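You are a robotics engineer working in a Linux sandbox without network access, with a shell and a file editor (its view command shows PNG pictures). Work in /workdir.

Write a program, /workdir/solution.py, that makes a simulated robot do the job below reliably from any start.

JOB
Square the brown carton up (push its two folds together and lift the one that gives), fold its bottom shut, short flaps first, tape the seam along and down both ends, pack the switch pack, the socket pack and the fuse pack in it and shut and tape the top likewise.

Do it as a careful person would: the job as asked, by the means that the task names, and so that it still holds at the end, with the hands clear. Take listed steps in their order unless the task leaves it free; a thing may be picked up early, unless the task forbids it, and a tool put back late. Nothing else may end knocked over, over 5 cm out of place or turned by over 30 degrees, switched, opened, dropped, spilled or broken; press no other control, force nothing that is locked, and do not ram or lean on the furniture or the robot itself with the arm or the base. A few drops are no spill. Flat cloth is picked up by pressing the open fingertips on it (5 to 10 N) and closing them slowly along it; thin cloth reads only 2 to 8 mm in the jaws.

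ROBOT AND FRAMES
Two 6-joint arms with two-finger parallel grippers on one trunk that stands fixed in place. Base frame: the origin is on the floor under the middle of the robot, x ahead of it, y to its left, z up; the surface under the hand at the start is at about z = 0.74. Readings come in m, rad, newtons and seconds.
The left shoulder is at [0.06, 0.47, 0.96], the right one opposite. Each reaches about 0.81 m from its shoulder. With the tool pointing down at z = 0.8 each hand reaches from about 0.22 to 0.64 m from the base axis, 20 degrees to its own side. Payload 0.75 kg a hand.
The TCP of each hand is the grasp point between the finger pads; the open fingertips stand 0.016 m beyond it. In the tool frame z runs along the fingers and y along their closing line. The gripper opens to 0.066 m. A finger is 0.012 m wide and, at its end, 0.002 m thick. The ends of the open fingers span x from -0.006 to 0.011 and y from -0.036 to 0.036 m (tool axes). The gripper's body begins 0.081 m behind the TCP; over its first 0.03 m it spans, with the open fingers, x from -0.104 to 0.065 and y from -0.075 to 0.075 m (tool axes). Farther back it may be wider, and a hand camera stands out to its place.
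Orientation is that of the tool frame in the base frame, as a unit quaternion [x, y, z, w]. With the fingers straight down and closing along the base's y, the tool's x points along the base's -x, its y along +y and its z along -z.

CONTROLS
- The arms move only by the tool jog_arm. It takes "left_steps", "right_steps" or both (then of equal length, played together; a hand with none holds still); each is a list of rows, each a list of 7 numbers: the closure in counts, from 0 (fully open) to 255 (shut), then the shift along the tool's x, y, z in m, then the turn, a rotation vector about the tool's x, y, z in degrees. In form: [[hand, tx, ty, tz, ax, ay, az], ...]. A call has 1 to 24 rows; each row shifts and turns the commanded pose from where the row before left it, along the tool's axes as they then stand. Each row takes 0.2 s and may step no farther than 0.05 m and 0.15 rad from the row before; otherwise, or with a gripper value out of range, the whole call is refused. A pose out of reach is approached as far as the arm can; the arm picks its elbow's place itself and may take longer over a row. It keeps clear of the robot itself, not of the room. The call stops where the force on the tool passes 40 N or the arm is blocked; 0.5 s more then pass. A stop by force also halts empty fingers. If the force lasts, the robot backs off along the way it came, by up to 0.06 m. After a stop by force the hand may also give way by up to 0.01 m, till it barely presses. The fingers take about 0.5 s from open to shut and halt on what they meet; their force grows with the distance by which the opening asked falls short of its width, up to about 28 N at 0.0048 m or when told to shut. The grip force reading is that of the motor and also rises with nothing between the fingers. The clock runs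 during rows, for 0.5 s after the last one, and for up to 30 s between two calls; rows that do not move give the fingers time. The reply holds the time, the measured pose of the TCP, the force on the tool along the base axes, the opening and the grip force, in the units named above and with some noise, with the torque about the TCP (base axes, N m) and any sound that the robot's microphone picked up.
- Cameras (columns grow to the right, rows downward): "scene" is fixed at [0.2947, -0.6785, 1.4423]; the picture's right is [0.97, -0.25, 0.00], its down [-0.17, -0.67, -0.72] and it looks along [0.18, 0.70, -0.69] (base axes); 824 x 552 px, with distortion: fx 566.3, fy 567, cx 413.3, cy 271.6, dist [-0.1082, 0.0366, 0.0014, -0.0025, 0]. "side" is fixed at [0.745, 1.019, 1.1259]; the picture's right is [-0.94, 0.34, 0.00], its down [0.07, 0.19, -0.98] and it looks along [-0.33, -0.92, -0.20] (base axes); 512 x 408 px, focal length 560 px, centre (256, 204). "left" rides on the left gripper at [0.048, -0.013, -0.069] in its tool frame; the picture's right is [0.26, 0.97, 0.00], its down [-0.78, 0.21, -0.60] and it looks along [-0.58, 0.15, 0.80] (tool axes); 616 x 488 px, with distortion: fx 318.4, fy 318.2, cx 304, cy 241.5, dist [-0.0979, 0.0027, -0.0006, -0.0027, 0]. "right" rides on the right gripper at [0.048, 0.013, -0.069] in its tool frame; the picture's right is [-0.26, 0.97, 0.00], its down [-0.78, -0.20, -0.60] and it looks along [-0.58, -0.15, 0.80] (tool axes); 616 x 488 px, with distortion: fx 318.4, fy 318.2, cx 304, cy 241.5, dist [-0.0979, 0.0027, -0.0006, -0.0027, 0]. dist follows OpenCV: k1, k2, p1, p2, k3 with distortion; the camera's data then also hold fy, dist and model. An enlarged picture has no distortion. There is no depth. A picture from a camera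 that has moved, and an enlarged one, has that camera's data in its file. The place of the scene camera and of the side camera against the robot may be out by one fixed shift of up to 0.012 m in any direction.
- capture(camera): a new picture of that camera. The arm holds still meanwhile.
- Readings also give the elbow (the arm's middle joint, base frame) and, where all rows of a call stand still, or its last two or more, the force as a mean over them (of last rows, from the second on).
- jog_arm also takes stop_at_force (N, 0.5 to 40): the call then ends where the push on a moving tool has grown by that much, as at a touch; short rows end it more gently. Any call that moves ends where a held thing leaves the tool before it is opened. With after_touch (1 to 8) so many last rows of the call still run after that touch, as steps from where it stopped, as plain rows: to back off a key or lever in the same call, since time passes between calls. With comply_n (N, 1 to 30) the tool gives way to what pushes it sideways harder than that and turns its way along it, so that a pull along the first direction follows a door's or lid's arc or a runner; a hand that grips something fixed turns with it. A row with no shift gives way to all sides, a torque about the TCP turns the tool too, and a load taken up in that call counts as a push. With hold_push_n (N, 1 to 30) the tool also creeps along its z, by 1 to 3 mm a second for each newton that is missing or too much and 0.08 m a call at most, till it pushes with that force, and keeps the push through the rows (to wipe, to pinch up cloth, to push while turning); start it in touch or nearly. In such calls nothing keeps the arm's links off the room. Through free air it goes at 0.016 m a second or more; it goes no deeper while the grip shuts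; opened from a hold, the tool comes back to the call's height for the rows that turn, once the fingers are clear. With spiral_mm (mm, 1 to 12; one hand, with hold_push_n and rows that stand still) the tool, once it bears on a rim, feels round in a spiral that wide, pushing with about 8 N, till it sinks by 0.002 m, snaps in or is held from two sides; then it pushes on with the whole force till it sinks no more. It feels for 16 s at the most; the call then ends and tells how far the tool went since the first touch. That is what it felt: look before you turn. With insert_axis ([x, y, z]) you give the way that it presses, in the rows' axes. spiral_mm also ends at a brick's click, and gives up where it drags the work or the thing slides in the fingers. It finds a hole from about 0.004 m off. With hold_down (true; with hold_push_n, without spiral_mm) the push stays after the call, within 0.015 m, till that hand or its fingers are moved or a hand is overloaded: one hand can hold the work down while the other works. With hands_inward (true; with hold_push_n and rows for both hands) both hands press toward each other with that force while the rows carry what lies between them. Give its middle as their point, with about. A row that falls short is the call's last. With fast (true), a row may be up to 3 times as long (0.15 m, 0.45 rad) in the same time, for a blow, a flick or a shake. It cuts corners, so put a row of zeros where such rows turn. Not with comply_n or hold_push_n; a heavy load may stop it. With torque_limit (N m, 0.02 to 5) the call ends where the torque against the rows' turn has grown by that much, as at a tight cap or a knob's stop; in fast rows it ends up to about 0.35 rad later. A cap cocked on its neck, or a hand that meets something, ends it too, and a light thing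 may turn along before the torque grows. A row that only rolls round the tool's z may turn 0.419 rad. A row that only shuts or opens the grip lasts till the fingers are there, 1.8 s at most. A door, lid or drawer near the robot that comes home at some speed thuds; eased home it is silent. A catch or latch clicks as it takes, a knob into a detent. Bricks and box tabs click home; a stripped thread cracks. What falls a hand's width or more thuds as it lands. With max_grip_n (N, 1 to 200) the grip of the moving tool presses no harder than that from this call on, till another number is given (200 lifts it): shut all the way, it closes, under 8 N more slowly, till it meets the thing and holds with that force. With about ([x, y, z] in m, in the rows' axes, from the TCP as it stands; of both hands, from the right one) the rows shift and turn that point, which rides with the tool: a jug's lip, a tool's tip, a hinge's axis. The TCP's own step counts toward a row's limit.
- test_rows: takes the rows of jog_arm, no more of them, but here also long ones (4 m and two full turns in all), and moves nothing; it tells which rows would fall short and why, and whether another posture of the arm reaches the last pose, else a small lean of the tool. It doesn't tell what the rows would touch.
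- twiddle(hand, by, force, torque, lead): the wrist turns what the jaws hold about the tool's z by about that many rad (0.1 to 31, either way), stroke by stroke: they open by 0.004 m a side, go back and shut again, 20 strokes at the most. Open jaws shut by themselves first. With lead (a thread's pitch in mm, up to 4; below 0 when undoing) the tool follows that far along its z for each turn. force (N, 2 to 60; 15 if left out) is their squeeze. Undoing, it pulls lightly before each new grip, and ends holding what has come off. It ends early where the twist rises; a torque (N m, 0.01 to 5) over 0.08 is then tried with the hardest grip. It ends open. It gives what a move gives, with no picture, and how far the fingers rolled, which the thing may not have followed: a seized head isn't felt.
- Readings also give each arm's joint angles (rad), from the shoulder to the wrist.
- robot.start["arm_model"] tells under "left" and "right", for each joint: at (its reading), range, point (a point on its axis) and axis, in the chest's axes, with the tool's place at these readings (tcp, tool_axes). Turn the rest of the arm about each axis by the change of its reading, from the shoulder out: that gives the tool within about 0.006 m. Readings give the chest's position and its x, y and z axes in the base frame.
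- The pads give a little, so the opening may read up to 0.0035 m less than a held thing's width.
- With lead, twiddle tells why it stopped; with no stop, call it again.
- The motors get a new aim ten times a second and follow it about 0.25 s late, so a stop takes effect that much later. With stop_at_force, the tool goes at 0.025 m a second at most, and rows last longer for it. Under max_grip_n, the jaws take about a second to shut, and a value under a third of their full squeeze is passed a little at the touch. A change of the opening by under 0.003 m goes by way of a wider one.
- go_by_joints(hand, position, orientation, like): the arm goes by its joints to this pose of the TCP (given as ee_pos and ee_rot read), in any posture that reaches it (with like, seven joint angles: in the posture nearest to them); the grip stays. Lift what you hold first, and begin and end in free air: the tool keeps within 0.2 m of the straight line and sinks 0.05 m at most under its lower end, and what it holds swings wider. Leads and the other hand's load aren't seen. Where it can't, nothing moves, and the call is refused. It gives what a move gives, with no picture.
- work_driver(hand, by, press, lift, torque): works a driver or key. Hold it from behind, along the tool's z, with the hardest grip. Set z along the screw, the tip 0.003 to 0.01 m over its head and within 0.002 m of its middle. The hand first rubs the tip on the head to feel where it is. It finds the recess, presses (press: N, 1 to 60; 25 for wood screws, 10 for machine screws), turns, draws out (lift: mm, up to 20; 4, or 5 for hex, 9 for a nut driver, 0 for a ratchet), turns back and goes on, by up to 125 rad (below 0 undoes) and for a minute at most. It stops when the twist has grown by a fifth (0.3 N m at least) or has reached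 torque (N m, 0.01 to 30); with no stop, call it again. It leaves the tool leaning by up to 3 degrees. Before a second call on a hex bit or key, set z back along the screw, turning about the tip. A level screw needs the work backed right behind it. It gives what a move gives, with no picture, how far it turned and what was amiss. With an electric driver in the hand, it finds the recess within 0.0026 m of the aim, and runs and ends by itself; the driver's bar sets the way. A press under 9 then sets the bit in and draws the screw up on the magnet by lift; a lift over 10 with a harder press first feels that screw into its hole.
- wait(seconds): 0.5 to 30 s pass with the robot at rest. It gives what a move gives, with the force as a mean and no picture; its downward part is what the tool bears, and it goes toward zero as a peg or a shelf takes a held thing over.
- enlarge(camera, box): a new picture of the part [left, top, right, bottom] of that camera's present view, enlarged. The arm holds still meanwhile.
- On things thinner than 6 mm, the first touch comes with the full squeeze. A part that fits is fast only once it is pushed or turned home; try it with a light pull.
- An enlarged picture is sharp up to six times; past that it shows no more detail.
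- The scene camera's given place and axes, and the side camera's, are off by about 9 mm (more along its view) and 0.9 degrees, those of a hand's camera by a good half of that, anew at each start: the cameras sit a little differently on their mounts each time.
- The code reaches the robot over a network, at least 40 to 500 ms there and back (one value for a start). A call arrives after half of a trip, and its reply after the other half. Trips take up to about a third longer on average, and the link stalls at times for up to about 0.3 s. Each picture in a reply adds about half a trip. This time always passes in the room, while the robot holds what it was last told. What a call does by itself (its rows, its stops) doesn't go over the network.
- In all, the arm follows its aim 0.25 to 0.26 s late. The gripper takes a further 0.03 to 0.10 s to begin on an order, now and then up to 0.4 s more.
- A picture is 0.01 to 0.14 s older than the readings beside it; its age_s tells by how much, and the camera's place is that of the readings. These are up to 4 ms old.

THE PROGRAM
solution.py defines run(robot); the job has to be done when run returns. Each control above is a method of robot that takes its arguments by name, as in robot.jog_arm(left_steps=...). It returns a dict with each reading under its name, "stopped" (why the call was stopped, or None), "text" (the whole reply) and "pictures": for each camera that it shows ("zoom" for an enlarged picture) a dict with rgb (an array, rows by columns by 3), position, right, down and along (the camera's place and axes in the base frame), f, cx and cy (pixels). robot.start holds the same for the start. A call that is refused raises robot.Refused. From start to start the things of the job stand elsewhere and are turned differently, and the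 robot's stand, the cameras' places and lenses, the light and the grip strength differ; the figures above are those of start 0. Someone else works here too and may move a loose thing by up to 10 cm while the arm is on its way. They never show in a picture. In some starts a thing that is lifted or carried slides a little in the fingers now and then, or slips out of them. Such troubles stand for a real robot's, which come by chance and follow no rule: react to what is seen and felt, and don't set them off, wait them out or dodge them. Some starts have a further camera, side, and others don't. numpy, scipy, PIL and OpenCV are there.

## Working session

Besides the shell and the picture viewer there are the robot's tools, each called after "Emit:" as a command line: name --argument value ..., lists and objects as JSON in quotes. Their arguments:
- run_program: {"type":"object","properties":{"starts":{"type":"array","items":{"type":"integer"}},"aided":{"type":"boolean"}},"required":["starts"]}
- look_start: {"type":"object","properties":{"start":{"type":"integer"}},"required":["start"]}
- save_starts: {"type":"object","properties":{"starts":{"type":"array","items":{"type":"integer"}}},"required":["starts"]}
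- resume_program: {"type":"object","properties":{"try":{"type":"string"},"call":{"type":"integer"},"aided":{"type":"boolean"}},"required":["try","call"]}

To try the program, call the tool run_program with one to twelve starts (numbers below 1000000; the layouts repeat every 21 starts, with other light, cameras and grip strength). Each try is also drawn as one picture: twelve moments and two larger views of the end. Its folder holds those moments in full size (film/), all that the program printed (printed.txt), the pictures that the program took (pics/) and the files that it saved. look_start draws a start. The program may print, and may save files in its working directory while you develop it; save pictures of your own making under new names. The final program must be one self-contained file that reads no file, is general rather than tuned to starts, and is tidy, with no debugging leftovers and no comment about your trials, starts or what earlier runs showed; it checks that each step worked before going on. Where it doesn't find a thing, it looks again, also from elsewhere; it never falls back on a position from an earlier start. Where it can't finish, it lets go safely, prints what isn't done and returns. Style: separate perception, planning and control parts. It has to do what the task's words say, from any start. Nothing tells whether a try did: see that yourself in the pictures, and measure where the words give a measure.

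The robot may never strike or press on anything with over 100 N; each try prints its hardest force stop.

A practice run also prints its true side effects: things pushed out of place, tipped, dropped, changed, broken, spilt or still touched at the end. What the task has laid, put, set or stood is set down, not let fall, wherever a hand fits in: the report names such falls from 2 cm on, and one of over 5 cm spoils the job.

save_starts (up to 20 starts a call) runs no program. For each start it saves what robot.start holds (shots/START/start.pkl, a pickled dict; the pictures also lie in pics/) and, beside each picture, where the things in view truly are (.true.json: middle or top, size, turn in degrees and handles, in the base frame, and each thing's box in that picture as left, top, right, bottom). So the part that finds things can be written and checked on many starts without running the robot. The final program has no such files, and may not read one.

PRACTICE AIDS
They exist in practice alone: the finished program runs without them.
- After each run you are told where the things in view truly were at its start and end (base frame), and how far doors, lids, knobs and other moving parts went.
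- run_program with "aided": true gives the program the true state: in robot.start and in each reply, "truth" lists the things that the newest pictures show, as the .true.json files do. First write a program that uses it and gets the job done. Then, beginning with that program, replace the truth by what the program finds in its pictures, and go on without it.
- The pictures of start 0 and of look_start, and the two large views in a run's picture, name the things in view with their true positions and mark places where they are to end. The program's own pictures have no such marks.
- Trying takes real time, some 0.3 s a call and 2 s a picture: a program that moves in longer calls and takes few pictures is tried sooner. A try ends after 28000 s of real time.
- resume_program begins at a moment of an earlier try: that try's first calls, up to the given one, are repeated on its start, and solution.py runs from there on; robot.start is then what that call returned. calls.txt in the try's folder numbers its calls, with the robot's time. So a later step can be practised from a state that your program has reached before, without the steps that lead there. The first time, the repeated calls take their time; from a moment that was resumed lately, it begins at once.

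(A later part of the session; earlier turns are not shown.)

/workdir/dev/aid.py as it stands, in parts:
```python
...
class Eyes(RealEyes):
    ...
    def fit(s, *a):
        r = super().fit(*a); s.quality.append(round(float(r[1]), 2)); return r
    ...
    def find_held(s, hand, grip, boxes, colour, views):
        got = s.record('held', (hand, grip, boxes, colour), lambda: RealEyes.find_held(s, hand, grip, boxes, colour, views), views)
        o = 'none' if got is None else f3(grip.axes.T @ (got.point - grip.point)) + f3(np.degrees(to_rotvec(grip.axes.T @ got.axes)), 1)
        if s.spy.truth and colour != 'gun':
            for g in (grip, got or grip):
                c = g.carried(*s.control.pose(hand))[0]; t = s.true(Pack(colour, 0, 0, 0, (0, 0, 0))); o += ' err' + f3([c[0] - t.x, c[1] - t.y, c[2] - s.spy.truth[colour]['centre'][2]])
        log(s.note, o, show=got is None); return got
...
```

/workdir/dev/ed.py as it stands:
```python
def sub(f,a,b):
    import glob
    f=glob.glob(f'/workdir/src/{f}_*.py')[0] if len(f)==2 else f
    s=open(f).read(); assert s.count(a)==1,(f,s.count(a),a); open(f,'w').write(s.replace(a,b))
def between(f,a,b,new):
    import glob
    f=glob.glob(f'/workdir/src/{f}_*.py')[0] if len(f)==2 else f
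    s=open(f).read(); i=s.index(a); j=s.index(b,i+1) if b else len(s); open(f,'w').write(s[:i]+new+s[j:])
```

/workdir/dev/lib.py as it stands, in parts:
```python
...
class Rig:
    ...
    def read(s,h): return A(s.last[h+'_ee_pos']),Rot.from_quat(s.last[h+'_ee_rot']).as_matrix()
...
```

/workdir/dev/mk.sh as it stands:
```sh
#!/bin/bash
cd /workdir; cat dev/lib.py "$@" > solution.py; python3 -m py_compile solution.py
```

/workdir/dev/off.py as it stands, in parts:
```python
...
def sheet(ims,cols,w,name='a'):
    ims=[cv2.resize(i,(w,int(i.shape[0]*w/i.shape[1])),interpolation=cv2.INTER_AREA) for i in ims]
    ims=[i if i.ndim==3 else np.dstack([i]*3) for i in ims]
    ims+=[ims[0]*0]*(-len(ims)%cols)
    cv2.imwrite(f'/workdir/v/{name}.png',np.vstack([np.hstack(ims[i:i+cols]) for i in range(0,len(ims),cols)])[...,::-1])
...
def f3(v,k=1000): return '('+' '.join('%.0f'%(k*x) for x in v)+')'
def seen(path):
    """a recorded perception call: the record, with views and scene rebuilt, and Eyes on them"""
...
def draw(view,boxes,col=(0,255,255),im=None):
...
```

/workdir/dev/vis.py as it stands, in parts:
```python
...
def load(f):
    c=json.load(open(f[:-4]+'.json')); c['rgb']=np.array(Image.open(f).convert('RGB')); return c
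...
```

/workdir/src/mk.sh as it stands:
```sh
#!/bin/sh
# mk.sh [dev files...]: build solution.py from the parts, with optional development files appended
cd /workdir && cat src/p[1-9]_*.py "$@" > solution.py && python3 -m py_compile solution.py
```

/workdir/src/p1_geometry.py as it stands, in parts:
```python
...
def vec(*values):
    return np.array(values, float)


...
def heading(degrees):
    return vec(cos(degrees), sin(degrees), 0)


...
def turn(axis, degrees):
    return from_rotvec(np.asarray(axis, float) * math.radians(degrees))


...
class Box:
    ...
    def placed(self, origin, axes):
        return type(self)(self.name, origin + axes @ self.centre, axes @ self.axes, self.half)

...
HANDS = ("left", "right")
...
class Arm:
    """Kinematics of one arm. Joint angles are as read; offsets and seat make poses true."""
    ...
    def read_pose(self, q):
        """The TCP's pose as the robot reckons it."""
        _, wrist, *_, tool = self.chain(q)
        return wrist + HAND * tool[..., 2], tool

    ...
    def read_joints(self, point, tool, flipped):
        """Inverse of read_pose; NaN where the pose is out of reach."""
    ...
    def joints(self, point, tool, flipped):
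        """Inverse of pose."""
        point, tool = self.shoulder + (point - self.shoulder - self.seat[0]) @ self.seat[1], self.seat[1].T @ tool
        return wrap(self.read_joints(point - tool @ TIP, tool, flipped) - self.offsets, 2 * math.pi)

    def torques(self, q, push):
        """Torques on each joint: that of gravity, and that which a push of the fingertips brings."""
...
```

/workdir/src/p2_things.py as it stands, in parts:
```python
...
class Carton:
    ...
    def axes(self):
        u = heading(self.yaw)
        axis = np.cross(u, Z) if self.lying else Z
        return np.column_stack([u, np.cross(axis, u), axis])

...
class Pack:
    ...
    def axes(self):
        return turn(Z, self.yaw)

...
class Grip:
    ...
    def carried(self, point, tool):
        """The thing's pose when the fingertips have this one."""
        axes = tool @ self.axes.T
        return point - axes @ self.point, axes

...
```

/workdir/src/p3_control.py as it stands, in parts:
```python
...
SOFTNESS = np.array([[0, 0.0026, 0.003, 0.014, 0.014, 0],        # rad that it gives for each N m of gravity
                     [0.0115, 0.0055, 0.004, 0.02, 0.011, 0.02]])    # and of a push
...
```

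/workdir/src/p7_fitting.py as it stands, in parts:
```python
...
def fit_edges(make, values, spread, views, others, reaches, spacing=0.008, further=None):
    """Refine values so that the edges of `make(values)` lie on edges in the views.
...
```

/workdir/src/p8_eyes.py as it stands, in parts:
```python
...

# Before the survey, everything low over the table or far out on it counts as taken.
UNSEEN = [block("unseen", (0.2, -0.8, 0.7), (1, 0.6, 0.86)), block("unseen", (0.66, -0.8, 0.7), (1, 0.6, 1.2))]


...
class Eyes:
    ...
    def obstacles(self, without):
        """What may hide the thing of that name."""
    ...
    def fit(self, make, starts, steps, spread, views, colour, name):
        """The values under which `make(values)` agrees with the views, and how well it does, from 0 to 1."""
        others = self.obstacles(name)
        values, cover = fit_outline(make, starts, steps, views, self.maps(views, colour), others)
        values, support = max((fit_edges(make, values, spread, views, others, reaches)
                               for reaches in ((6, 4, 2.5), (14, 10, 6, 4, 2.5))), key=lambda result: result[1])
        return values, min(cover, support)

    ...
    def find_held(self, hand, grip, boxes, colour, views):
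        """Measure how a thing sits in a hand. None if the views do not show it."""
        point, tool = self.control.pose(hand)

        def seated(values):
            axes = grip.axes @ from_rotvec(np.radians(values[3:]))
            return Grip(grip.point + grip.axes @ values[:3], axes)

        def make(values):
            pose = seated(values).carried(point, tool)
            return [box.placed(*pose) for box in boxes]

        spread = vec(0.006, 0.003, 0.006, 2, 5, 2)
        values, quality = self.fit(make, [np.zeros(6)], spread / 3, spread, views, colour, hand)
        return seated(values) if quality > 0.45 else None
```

```bash
cd /workdir && export OMP_NUM_THREADS=1 && src/mk.sh && cat dev/off.py | head -50; cat > dev/hp.py <<'E'
# re-run the held pack perception
exec(open('/workdir/dev/off.py').read())
ims=[]
def moved(c,sh): return turn(Z,sh[2])@vec(c[0]-.45,c[1]+.1,c[2])+vec(.45+sh[0],sh[1]-.1,0)
for f in sorted(sum([glob.glob(f'/workdir/runs/{a}*_held.pkl' if '/' in a else f'/workdir/runs/{a}*/see*_held.pkl') for a in sys.argv[1:] if a[0]!='-'],[])):
    d=seen(f); h,g0,boxes,col=d['args']; e=d['eyes']
    if col=='gun': continue
    Q=[]; fit=e.fit
    def g(*a,**k): r=fit(*a,**k); Q.append(round(float(r[1]),2)); return r
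    e.fit=g; got=e.find_held(h,g0,boxes,col,d['views']); o=f[14:-9]+' %s q%s lean %.0f at %s'%(col,Q,np.degrees(np.arccos(-g0.axes[2,2])),f3(g0.point))
    if d['truth']:
        t=moved(d['truth'][col]['centre'],d['shift'])
        for k in (g0,got or g0): c,A=k.carried(*d['poses'][h]); o+=' '+f3((c-t)@A)
    print(o)
    if '-p' in sys.argv: ims+=[draw(v,[b.placed(*(got or g0).carried(*d['poses'][h])) for b in boxes]) for v in d['views']]
if ims: sheet(ims,2 if len(ims)<5 else 4,616 if len(ims)<5 else 450)
E
python3 dev/hp.py 06 07; python3 dev/hp.py 073_start3/see389 073_start9/see321 073_start9/see362 073_start18/see292 -p
```

```text
import glob,pickle,sys,time
exec(compile(''.join(open(f).read() for f in sorted(glob.glob('/workdir/src/p[1-9]_*.py'))),'prog','exec'))
np.set_printoptions(precision=3,suppress=True,linewidth=200)
def survey(run):
    raw,mounts,truth=pickle.load(open(f'/workdir/runs/{run}/survey.pkl','rb'))
    arms={h:Arm(h) for h in HANDS}
    for h in HANDS: arms[h].camera=mounts[h]
    views=[]
    for p,h,q,o in raw:
        p['rgb']=cv2.imdecode(p['rgb'],1); views.append(View(p,h,mounts[h],arms,q,o))
    return views,mounts,truth
def calibrated(run):
    import os
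    views,mounts,truth=survey(run); f=f'/workdir/runs/{run}/cal2.pkl'; arms=views[0].arms
    if os.path.exists(f):
        pts,miss,c=pickle.load(open(f,'rb'))
        for h in HANDS: arms[h].offsets,arms[h].camera=c[h]
        for v in views: v.place()
    else:
        pts,miss=calibrate(views,mounts); pickle.dump((pts,miss,{h:(arms[h].offsets,arms[h].camera) for h in HANDS}),open(f,'wb'))
    return views,pts,miss,truth
def sheet(ims,cols,w,name='a'):
    ims=[cv2.resize(i,(w,int(i.shape[0]*w/i.shape[1])),interpolation=cv2.INTER_AREA) for i in ims]
    ims=[i if i.ndim==3 else np.dstack([i]*3) for i in ims]
    ims+=[ims[0]*0]*(-len(ims)%cols)
    cv2.imwrite(f'/workdir/v/{name}.png',np.vstack([np.hstack(ims[i:i+cols]) for i in range(0,len(ims),cols)])[...,::-1])
import os
def shim():
    src=open('/workdir/dev/aid.py').read(); a=src.index('def true_pose'); b=src.index('RealEyes = Eyes'); exec(src[a:b],globals())
shim()
def f3(v,k=1000): return '('+' '.join('%.0f'%(k*x) for x in v)+')'
def seen(path):
    """a recorded perception call: the record, with views and scene rebuilt, and Eyes on them"""
    d=pickle.load(open(path,'rb')); arms={h:Arm(h) for h in HANDS}
    for h in HANDS: a=arms[h]; a.offsets,a.seat,a.camera,a.held=d['arms'][h]
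    views=[]
    for png,hand,f,mid,q,o in d['views']:
        v=View.__new__(View); v.arms,v.hand,v.f,v.middle,v.postures,v.openings,v.rgb=arms,hand,f,mid,q,o,cv2.imdecode(png,1); v.place(); views.append(v)
    d['views']=views; d['scene']=unplain(d['scene']); d['args']=unplain(d['args']); d['got']=unplain(d['got'])
    e=Eyes.__new__(Eyes); e.scene,e.card,e.mounts=d['scene'],d['card'],d['mounts']
    e.control=type('C',(),dict(arms=arms,pose=staticmethod(lambda h:d['poses'][h])))(); d['eyes']=e
    return d
def draw(view,boxes,col=(0,255,255),im=None):
    im=view.rgb.copy() if im is None else im
    for b in boxes:
        pts,dirs=b.edges(.004); P=b.centre+(pts*b.half)@b.axes.T
        vis=~np.any([o.hides(P,view.position) for o in boxes],axis=0)
        for x,y in view.project(P[vis]):
            if 0<=x<im.shape[1]-.5 and 0<=y<im.shape[0]-.5: im[int(round(y)),int(round(x))]=col
    return im
066_start16/see330 switch pack q[0.92] lean 30 at (28 -0 -4) (-1 -0 1) (1 1 -3)
066_start16/see349 socket pack q[0.68] lean 36 at (0 0 -6) (1 1 1) (-2 1 -1)
066_start16/see368 fuse pack q[0.83] lean 24 at (0 0 -4) (-1 -1 0) (1 -1 1)
067_start16/see334 switch pack q[0.72] lean 30 at (22 -0 -4) (-1 -1 2) (0 -1 -1)
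067_start16/see359 socket pack q[0.33] lean 36 at (0 0 -6) (-3 -1 2) (-3 -1 2)
067_start16/see398 fuse pack q[0.74] lean 0 at (-22 0 -4) (-1 1 0) (1 1 -1)
073_start18/see267 switch pack q[0.96] lean 30 at (0 0 -4) (2 -1 4) (-1 -1 -2)
073_start18/see292 socket pack q[0.3] lean 30 at (-22 0 -6) (1 -1 1) (1 -1 1)
073_start18/see333 fuse pack q[0.38] lean 0 at (12 -0 -4) (5 1 -1) (5 1 -1)
073_start3/see361 switch pack q[0.95] lean 30 at (0 0 -4) (1 -1 0) (-0 -1 -1)
073_start3/see389 socket pack q[0.51] lean 30 at (0 0 -6) (-1 -1 5) (-18 -3 8)
073_start3/see429 fuse pack q[0.81] lean 8 at (0 0 -4) (0 2 6) (-1 1 -2)
073_start9/see296 switch pack q[0.9] lean 24 at (30 -0 -4) (-2 0 -0) (1 1 -1)
073_start9/see321 socket pack q[0.58] lean 30 at (0 0 -6) (-2 0 1) (-29 -2 3)
073_start9/see362 fuse pack q[0.35] lean 0 at (12 -0 -4) (-2 -1 2) (-2 -1 2)
073_start18/see292 socket pack q[0.3] lean 30 at (-22 0 -6) (1 -1 1) (1 -1 1)
073_start3/see389 socket pack q[0.51] lean 30 at (0 0 -6) (-1 -1 5) (-18 -3 8)
073_start9/see321 socket pack q[0.58] lean 30 at (0 0 -6) (-2 0 1) (-29 -2 3)
073_start9/see362 fuse pack q[0.35] lean 0 at (12 -0 -4) (-2 -1 2) (-2 -1 2)
```

View /workdir/v/a.png

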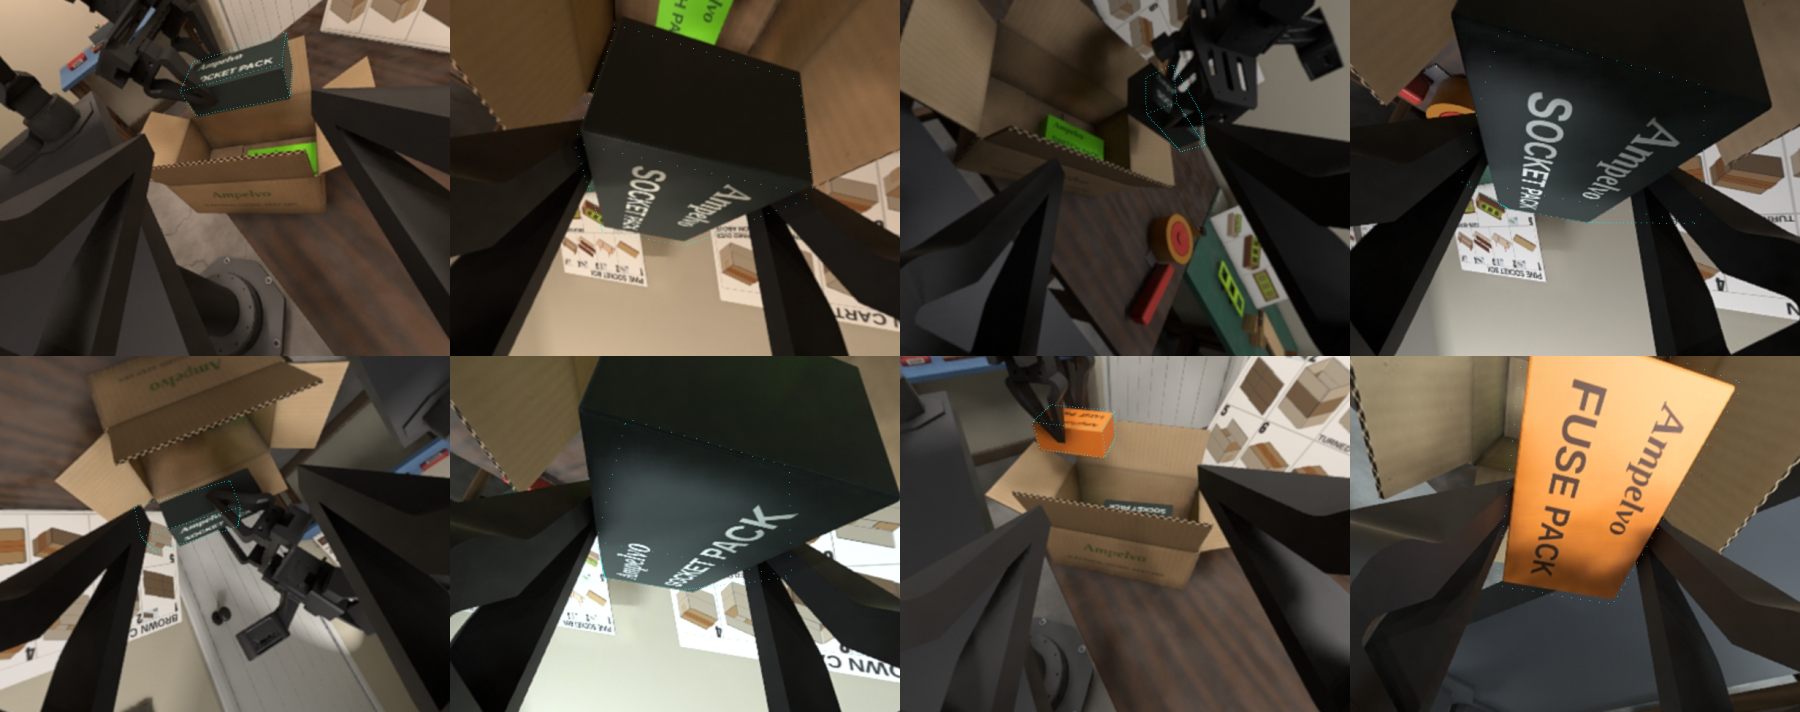

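```bash
cd /workdir && export OMP_NUM_THREADS=1 && cat > /tmp/e.py <<'E'
exec(open('/workdir/dev/ed.py').read())
sub('p8','''        values, quality = self.fit(make, [np.zeros(6)], spread / 3, spread, views, colour, hand)
        return seated(values) if quality > 0.45 else None''','''        values, quality = max(fit_edges(make, np.zeros(6), spread, views, self.obstacles(hand), WIDE_REACHES),
                              self.fit(make, [np.zeros(6)], spread / 3, spread, views, colour, hand),
                              key=lambda result: result[1])
        print('Q',round(quality,2),end=' ')
        return seated(values) if quality > 0.45 else None''')
sub('p8',"for reaches in ((6, 4, 2.5), (14, 10, 6, 4, 2.5))), key","for reaches in (WIDE_REACHES[2:], WIDE_REACHES)), key")
sub('p8','''UNSEEN = [''','''WIDE_REACHES = (14, 10, 6, 4, 2.5)               # pixels within which edges are sought, round by round
UNSEEN = [''')
s=open('/workdir/src/p8_eyes.py').read()
a='''# Before the survey, everything low over the table or far out on it counts as taken.
WIDE_REACHES = (14, 10, 6, 4, 2.5)               # pixels within which edges are sought, round by round
'''
assert a in s
open('/workdir/src/p8_eyes.py','w').write(s.replace(a,'''WIDE_REACHES = (14, 10, 6, 4, 2.5)               # pixels within which edges are sought, round by round

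# Before the survey, everything low over the table or far out on it counts as taken.
'''))
E
python3 /tmp/e.py; python3 dev/hp.py 06 07
```

```text
Q 0.95 066_start16/see330 switch pack q[0.92] lean 30 at (28 -0 -4) (-1 -0 1) (1 0 -3)
Q 0.89 066_start16/see349 socket pack q[0.68] lean 36 at (0 0 -6) (1 1 1) (-1 1 -0)
Q 1.0 066_start16/see368 fuse pack q[0.83] lean 24 at (0 0 -4) (-1 -1 0) (2 -1 0)
Q 0.72 067_start16/see334 switch pack q[0.72] lean 30 at (22 -0 -4) (-1 -1 2) (0 -1 -1)
Q 0.8 067_start16/see359 socket pack q[0.33] lean 36 at (0 0 -6) (-3 -1 2) (2 -2 -1)
Q 0.77 067_start16/see398 fuse pack q[0.74] lean 0 at (-22 0 -4) (-1 1 0) (1 1 -1)
Q 0.96 073_start18/see267 switch pack q[0.96] lean 30 at (0 0 -4) (2 -1 4) (-1 -1 -2)
Q 0.96 073_start18/see292 socket pack q[0.3] lean 30 at (-22 0 -6) (1 -1 1) (0 -1 -2)
Q 0.91 073_start18/see333 fuse pack q[0.38] lean 0 at (12 -0 -4) (5 1 -1) (-0 2 -2)
Q 0.95 073_start3/see361 switch pack q[0.95] lean 30 at (0 0 -4) (1 -1 0) (-0 -1 -1)
Q 0.7 073_start3/see389 socket pack q[0.51] lean 30 at (0 0 -6) (-1 -1 5) (-0 0 -0)
Q 0.81 073_start3/see429 fuse pack q[0.81] lean 8 at (0 0 -4) (0 2 6) (-1 1 -2)
Q 0.9 073_start9/see296 switch pack q[0.9] lean 24 at (30 -0 -4) (-2 0 -0) (1 1 -1)
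Q 0.81 073_start9/see321 socket pack q[0.58] lean 30 at (0 0 -6) (-2 0 1) (1 -0 -2)
Q 0.79 073_start9/see362 fuse pack q[0.35] lean 0 at (12 -0 -4) (-2 -1 2) (-1 -0 -1)
```

```bash
cd /workdir && for r in 066_start16 067_start16 073_start18 073_start9; do sed -n '/^== 7/,/^== 8/p' runs/$r/log.txt | grep "jog_ put_in\|release" | cut -c1-130 | sed 's/jog_ //; s/<pack//'; echo; done; sed -n '/^== 9/,$p' runs/073_start3/log.txt | grep "jog_ put_in\|release\|see" | cut -c1-130; sed -n '/^== 10/,/^== 11/p' runs/073_start18/log.txt | grep  "see\|tuck:\|STOP" | cut -c1-170
```

```text
324 t830 put_in:2216 L8(250 144 754) F(-2 3 5) w66 | (353 -108 792) y-44 h90 u-0 c92 (-60 -61 -26 -34)
326 t834 put_in:2222 L7(250 144 823) F(-0 0 -7) w55 | (353 -108 792) y-44 h90 u-0 c92 (-60 -61 -26 -34)
333 t858 put_in:2233 L23(360 -117 772) F(-1 3 4) w55 | (354 -107 793) y-44 h90 u-0 c92 (-60 -61 -26 -34)
334 t860 put_in:2234 L5(367 -125 765) F(-4 7 3) w55 | (354 -107 792) y-44 h90 u-0 c92 (-60 -61 -26 -34)
335 t861 release:2201<put_in L1(369 -125 764) F(-6 14 2) w66 | (354 -107 792) y-44 h90 u-0 c92 (-60 -61 -26 -34)
336 t864 put_in:2238 L13(361 -117 908) F(2 -1 -4) w66 | (354 -106 792) y-45 h90 u-0 c92 (-60 -61 -26 -34)

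327 t833 put_in:2254 L8(249 139 753) F(-3 4 5) w66 | (374 -90 792) y-46 h90 u-0 c92 (-60 -60 -17 -15)
329 t836 put_in:2260 L7(248 138 822) F(-0 0 -7) w55 | (374 -90 792) y-46 h90 u-0 c92 (-60 -60 -17 -15)
338 t861 put_in:2271 L23(381 -102 767) F(-3 6 3) w55 | (374 -90 792) y-46 h90 u-0 c92 (-60 -60 -17 -15)
339 t863 put_in:2272 L5(387 -112 762) F(-6 11 2) w55 | (372 -91 792) y-45 h90 u-0 c92 (-60 -60 -17 -15)
340 t864 release:2239<put_in L1(388 -113 763) F(-4 8 3) w66 | (372 -91 792) y-45 h90 u-0 c92 (-60 -60 -17 -15)
341 t868 put_in:2276 L13(381 -104 908) F(0 -0 -4) w66 | (373 -90 792) y-46 h90 u-0 c92 (-60 -60 -17 -15)

260 t661 put_in:2343 L8(431 206 754) F(-8 8 4) w66 | (376 -66 792) y-45 h90 u-0 c91 (-59 -60 -16 -16)
262 t665 put_in:2349 L7(429 206 821) F(0 0 -5) w55 | (376 -66 792) y-45 h90 u-0 c91 (-59 -60 -16 -16)
271 t693 put_in:2360 L23(404 -95 770) F(0 -1 2) w55 | (377 -64 792) y-45 h90 u-0 c91 (-59 -60 -16 -16)
272 t695 put_in:2361 L5(408 -105 765) F(-4 7 1) w55 | (375 -67 792) y-45 h90 u-0 c91 (-59 -60 -16 -16)
273 t697 release:2326<put_in L1(408 -104 763) F(-4 8 0) w66 | (375 -67 792) y-45 h90 u-0 c91 (-59 -60 -16 -16)
274 t700 put_in:2365 L13(402 -97 910) F(-0 1 -4) w66 | (375 -67 792) y-45 h90 u-0 c91 (-59 -60 -16 -16)

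289 t724 put_in:2343 L8(340 150 753) F(1 1 2) w66 | (376 -75 792) y-45 h90 u-0 c91 (-61 -60 -16 -15)
291 t728 put_in:2349 L7(340 152 821) F(-0 0 -7) w55 | (376 -75 792) y-45 h90 u-0 c91 (-61 -60 -16 -15)
299 t752 put_in:2360 L23(378 -78 768) F(3 -2 3) w55 | (376 -75 792) y-45 h90 u-0 c91 (-61 -60 -16 -15)
300 t754 put_in:2361 L5(386 -85 760) F(-7 15 4) w55 | (374 -77 792) y-45 h90 u-0 c91 (-61 -60 -16 -15)
301 t756 release:2326<put_in L1(387 -88 761) F(3 -7 1) w66 | (374 -77 792) y-44 h90 u-0 c91 (-61 -60 -16 -15)
302 t759 put_in:2365 L13(378 -77 905) F(1 1 -6) w66 | (374 -76 792) y-45 h90 u-0 c91 (-60 -60 -16 -15)

411 see lying n1 q[0.86] 0s err (0 1) 0.4 
418 see lying n1 q[0.9] 0s err (1 -0) 0.4 
420 see lying n1 q[0.92] 0s err (1 -0) 0.5 
422 t981 jog_ put_in:2343<pack L8(516 107 754) F(1 -1 3) w66 | (343 -53 792) y-44 h90 u-0 c93 (-60 -60 -15 -16)
424 t985 jog_ put_in:2349<pack L7(515 110 817) F(0 -1 -6) w49 | (343 -53 792) y-44 h90 u-0 c93 (-60 -60 -15 -16)
429 see held n2 q[0.81] 0s (-0 -1 -8)(-1 -1 -0) err(1 1 6) err(0 1 -2)
432 see carton n2 q[0.71] 1s err (-0 2) -0.7 c-0 (-4 -2 1 1) 
433 t1011 jog_ put_in:2360<pack L24(299 -19 802) F(-3 3 26) w50 | (348 -63 792) y-45 h90 u-0 c92 (-60 -60 -15 -16)
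434 t1012 jog_ put_in:2361<pack L3(297 -18 790) F(-4 3 24) w50 | (350 -65 792) y-46 h90 u-0 c92 (-60 -60 -15 -16)
435 t1013 jog_ release:2326<put_in L1(295 -13 765) F(-1 0 2) w66 | (350 -65 792) y-46 h90 u-0 c92 (-60 -60 -15 -16)
436 t1017 jog_ put_in:2365<pack L13(297 -14 917) F(-8 18 -4) w66 | (350 -65 792) y-46 h90 u-0 c92 (-60 -60 -15 -16)
448 see lying n5 q[0.59, 0.38, 0.47, 0.47, 0.26] 3s FAILED
TROUBLE Failure('not seen') [('<lambda>', 1993), ('pack', 2301), ('find_pack', 1930), ('find_lying', 2640), ('judge', 2618)]
364 see carton n2 q[0.69] 1s err (-1 0) 0.2 c0 (3 -4 -1 2) 
367 t957 jog_ tuck:2273<fold_top L5(316 -37 900) F(1 -2 4) w0 R5(483 -49 897) F(-10 -7 0) w66 | (375 -67 792) y-45 h90 u-0 c91 (57 58 -15 -16)
368 t961 jog_ tuck:2274<fold_top L15(317 -39 841) F(1 -2 6) w0 R15(460 -71 834) F(2 2 6) w66 | (375 -67 792) y-45 h90 u-0 c91 (92 104 -15 -13)
369 t963 jog_ tuck:2277<fold_top R3(454 -69 841) F(7 8 8) w66 | (375 -67 792) y-45 h90 u-0 c91 (93 104 -15 6)
370 t964 jog_ tuck:2277<fold_top R4(447 -74 853) F(6 7 8) w66 | (375 -67 792) y-45 h90 u-0 c91 (93 104 -15 26)
371 t966 jog_ tuck:2277<fold_top R2(445 -77 851) F(5 7 10) w56 | (374 -68 792) y-45 h90 u-0 c91 (94 104 -15 33)
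372 t968 jog_ tuck:2277<fold_top R2(446 -78 852) F(-1 1 2) w45 | (374 -68 792) y-45 h90 u-0 c91 (94 98 -15 35)
372 ['tuck:2277', 'fold_top'] STOP stopped in row 2 (right hand): the held thing left the tool; the commanded pose is now the measured one
373 t977 wait tuck:2278<fold_top L0(318 -38 841) F(0 0 1) w0 R0(447 -76 855) F(1 2 2) w40 | (372 -70 792) y-47 h90 u-0 c91 (92 93 -15 32)
374 t981 jog_ tuck:2280<fold_top L15(313 -41 970) F(-1 1 -5) w0 R15(474 -141 952) F(1 -0 -4) w66 | (370 -73 792) y-48 h90 u-0 c91 (84 75 -15 15)
378 see carton n2 q[0.71] 1s err (-0 1) -0.1 c0 (3 3 -1 1) 
415 see carton n2 q[0.71] 1s err (-1 -0) -0.6 c0 (-0 -0 12 2) 
```

```bash
cd /workdir && export OMP_NUM_THREADS=1 && cat > /tmp/w.py <<'E'
exec(open('/workdir/dev/off.py').read())
A={h:Arm(h) for h in HANDS}
def own(r,h): return [j for j in pickle.load(open(f'/workdir/runs/{r}/joints.pkl','rb')) if j[0]==h]
for r,h,ns in (('063_start11','left',(208,209)),('073_start9','left',(90,91)),('073_start18','right',(58,59)),('067_start16','left',(450,496))):
    J=own(r,h)
    for a,b in zip(J,J[1:]):
        if a[5] in ns: print('ok',r,a[5],A[h].read_joints(*b[2],a[1][4]<0)-a[1],f3(b[2][0]-A[h].read_pose(a[1])[0]),a[3],A[h].torques(a[1],-np.array(a[3])).sum(0))
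for n,F,yaw in ((60,22,-110),(75,25,-110),(123,28,-107)):
    q=[j for j in own('073_start11','left') if j[5]==n][0][1]; arm=A['left']; push=F*heading(yaw)-4*Z
    d=-(SOFTNESS*arm.torques(q,push)).sum(0); print('blocked',n,d,f3(arm.read_pose(q+d)[0]-arm.read_pose(q)[0]),arm.torques(q,push).sum(0))
E
python3 /tmp/w.py; grep -h -B2 "was blocked" runs/060_start19/log.txt runs/039_start19/printed.txt runs/010_start14/printed.txt | cut -c1-200 | head -20; grep "push_folds:1947" runs/063_start11/log.txt | cut -c1-170
```

```text
ok 063_start11 208 [ 0.129 -0.03  -0.044  0.054 -0.     0.011] (-41 -60 31) [0.6, 31.0, -0.1] [-10.284  11.754  10.74   -3.542   0.597  -0.024]
ok 063_start11 209 [ 0.13  -0.036 -0.043  0.059 -0.006  0.003] (-40 -62 35) [-1.0, 33.3, -6.6] [-10.381  15.649  13.569  -4.221   0.989  -0.034]
ok 073_start9 90 [ 0.09  -0.014 -0.039  0.037 -0.031 -0.001] (-33 -44 25) [-4.2, 33.0, 13.9] [-8.07   5.7    8.98  -1.89   2.302 -0.007]
ok 073_start9 91 [ 0.09  -0.022 -0.041  0.037 -0.023  0.001] (-33 -45 30) [-4.1, 29.4, 8.2] [-7.063  8.461  9.783 -1.866  2.3   -0.007]
ok 073_start18 58 [ 0.123  0.    -0.003  0.047 -0.02   0.001] (-27 55 5) [4.9, -23.5, 8.9] [-10.292   3.061   0.544  -2.712   1.735   0.003]
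ok 073_start18 59 [ 0.128 -0.023 -0.001  0.04  -0.022  0.002] (-27 57 14) [11.1, -19.8, -1.6] [-10.062   6.19    0.073  -2.828   3.272   0.01 ]
ok 067_start16 450 [ 0.102  0.016 -0.002  0.029 -0.011 -0.001] (-57 -38 -9) [12.6, 8.5, 12.7] [-9.772 -0.124 -2.151 -1.341  2.488  0.006]
ok 067_start16 496 [ 0.103  0.003  0.009  0.031 -0.007 -0.004] (-59 -40 -4) [13.0, 5.6, 10.6] [-8.898  1.252 -1.911 -1.211  2.618  0.007]
blocked 60 [ 0.134 -0.015 -0.011  0.064 -0.007 -0.001] (-55 -65 18) [-11.649   7.269   3.539  -3.266   0.592   0.005]
blocked 75 [ 0.153 -0.016 -0.012  0.074 -0.007 -0.001] (-64 -74 19) [-13.32    7.415   3.735  -3.764   0.629   0.01 ]
blocked 123 [ 0.17  -0.014 -0.009  0.087  0.01   0.001] (-59 -88 19) [-14.744   7.038   3.096  -4.432  -0.864  -0.014]
141 t420 jog_ push_folds:1919<square L24(374 20 741) F(5 7 4) w0 R24(388 -343 804) F(-0 -20 -3) w0 | (383 -164 775) y-87 h-0 u9 c2 (0 -0 0 0)
142 t424 jog_ push_folds:1919<square L24(376 31 740) F(-3 3 3) w0 R24(401 -317 865) F(2 0 2) w0 | (390 -146 805) y-85 h-0 u19 c2 (0 -0 0 0)
142 ['push_folds:1919', 'square'] STOP stopped in row 18 (right hand): the arm was blocked; the commanded pose is now the measured one
--
180 t514 jog_ push_folds:1919<square L24(394 40 740) F(5 5 3) w0 R24(410 -324 802) F(-1 -18 -3) w0 | (404 -144 775) y-87 h-0 u9 c2 (-0 0 1 -0)
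181 t519 jog_ push_folds:1919<square L24(395 52 740) F(-3 4 2) w0 R24(424 -296 866) F(4 0 2) w0 | (411 -125 805) y-85 h-0 u19 c2 (-0 0 1 -0)
181 ['push_folds:1919', 'square'] STOP stopped in row 18 (right hand): the arm was blocked; the commanded pose is now the measured one
--
210 t588 jog_ push_folds:1919<square L24(419 68 740) F(8 5 1) w0 R24(430 -297 805) F(-0 -15 -4) w0 | (425 -118 774) y-88 h-0 u9 c2 (-0 1 1 -0)
211 t593 jog_ push_folds:1919<square L24(424 84 740) F(-1 3 2) w0 R24(450 -261 878) F(2 0 2) w0 | (438 -92 809) y-85 h-0 u21 c2 (-0 1 1 -0)
211 ['push_folds:1919', 'square'] STOP stopped in row 21 (right hand): the arm was blocked; the commanded pose is now the measured one
--
237 t651 jog_ push_folds:1919<square L24(420 79 740) F(6 4 1) w0 R24(443 -285 800) F(-0 -15 -4) w0 | (431 -107 773) y-87 h-0 u9 c2 (-0 0 0 0)
238 t656 jog_ push_folds:1919<square L24(420 91 740) F(-2 2 2) w0 R24(460 -255 868) F(4 1 2) w0 | (440 -84 807) y-83 h-0 u20 c2 (-0 0 0 0)
238 ['push_folds:1919', 'square'] STOP stopped in row 20 (right hand): the arm was blocked; the commanded pose is now the measured one
--
264 t714 jog_ push_folds:1919<square L24(408 79 740) F(6 4 2) w0 R24(457 -282 803) F(1 -15 -3) w0 | (431 -105 775) y-82 h1 u9 c2 (-0 1 1 -1)
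265 t719 jog_ push_folds:1919<square L24(406 89 740) F(-4 4 3) w0 R24(471 -251 873) F(2 1 1) w0 | (437 -84 810) y-79 h-0 u20 c2 (-0 1 1 -1)
265 ['push_folds:1919', 'square'] STOP stopped in row 20 (right hand): the arm was blocked; the commanded pose is now the measured one
--
77 t224 jog_ push_folds:1947<square L4(477 71 743) F(7 -4 -1) w0 R4(351 -282 745) F(-0 -1 0) w8 | (408 -101 746) y-110 h-0 u-1 c2 (0 -0 0 0)
77 ['push_folds:1947', 'square'] STOP stopped in row 4 (left hand): the arm was blocked; the commanded pose is now the measured one
121 t343 jog_ push_folds:1947<square L4(473 56 747) F(6 -4 -2) w0 R4(351 -300 745) F(-1 1 0) w12 | (407 -117 748) y-109 h-0 u-1 c2 (0 -0 0 0)
121 ['push_folds:1947', 'square'] STOP stopped in row 4 (left hand): the arm was blocked; the commanded pose is now the measured one
155 t421 jog_ push_folds:1947<square L4(471 48 744) F(2 -2 -1) w0 R4(354 -307 744) F(1 1 -1) w6 | (407 -126 747) y-108 h-0 u-1 c2 (0 -0 0 0)
155 ['push_folds:1947', 'square'] STOP stopped in row 4 (left hand): the arm was blocked; the commanded pose is now the measured one
170 t446 jog_ push_folds:1947<square L4(472 50 744) F(4 -2 -0) w0 R4(355 -307 746) F(0 2 -0) w9 | (409 -124 747) y-108 h-0 u-1 c2 (0 -0 0 -0)
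170 ['push_folds:1947', 'square'] STOP stopped in row 4 (left hand): the arm was blocked; the commanded pose is now the measured one
208 t546 jog_ push_folds:1947<square L4(392 54 745) F(1 31 -0) w0 R4(361 -320 744) F(-5 -33 6) w9 | (369 -129 747) y-95 h-0 u-1 c2 (0 -0 0 -0)
```

```bash
cd /workdir && grep -n "UNREACH" -B3 -A2 dev/lib.py | cut -c1-220; grep -h "UNREACH" runs/*/printed.txt | cut -c1-250 | sed 's/[0-9.-]\+/N/g' | sort | uniq -c | sort -rn | head -8
```

```text
70-            for p,R,g in aims[h]:
71-                qa=near(h,p,R,q0)
72-                if qa is None or not qa[1] or np.abs(qa[0]-q0).max()>1.2:
73:                    if not warned: print('  UNREACH',h,p,None if qa is None else np.round(np.degrees(qa[0])),np.round(np.degrees(q0)))
74-                    warned=True
75-                else: q0=qa[0]
      2   UNREACH left [ N N  N] (array([N, N, N, N, N, N]), npNFalse_)
      1   UNREACH right [N N N] None [ N  N  N N  N  N]
      1   UNREACH right [ N N  N] (array([ N,  N,  N,  N,  N, N  ]), npNFalse_)
      1   UNREACH right [ N N  N ] None
      1   UNREACH right [ N N  N  ] (array([ N,  N,  N, N,  N, N]), npNFalse_)
      1   UNREACH right [ N N  N  ] (array([ N,  N,  N,  N,  N, N]), npNFalse_)
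      1   UNREACH right [ N  N  N ] [  N  N N   N N N] [  N  N N  N N N]
      1   UNREACH left [N N N] (array([ N, N,  N ,  N, N,  N]), npNFalse_)
```

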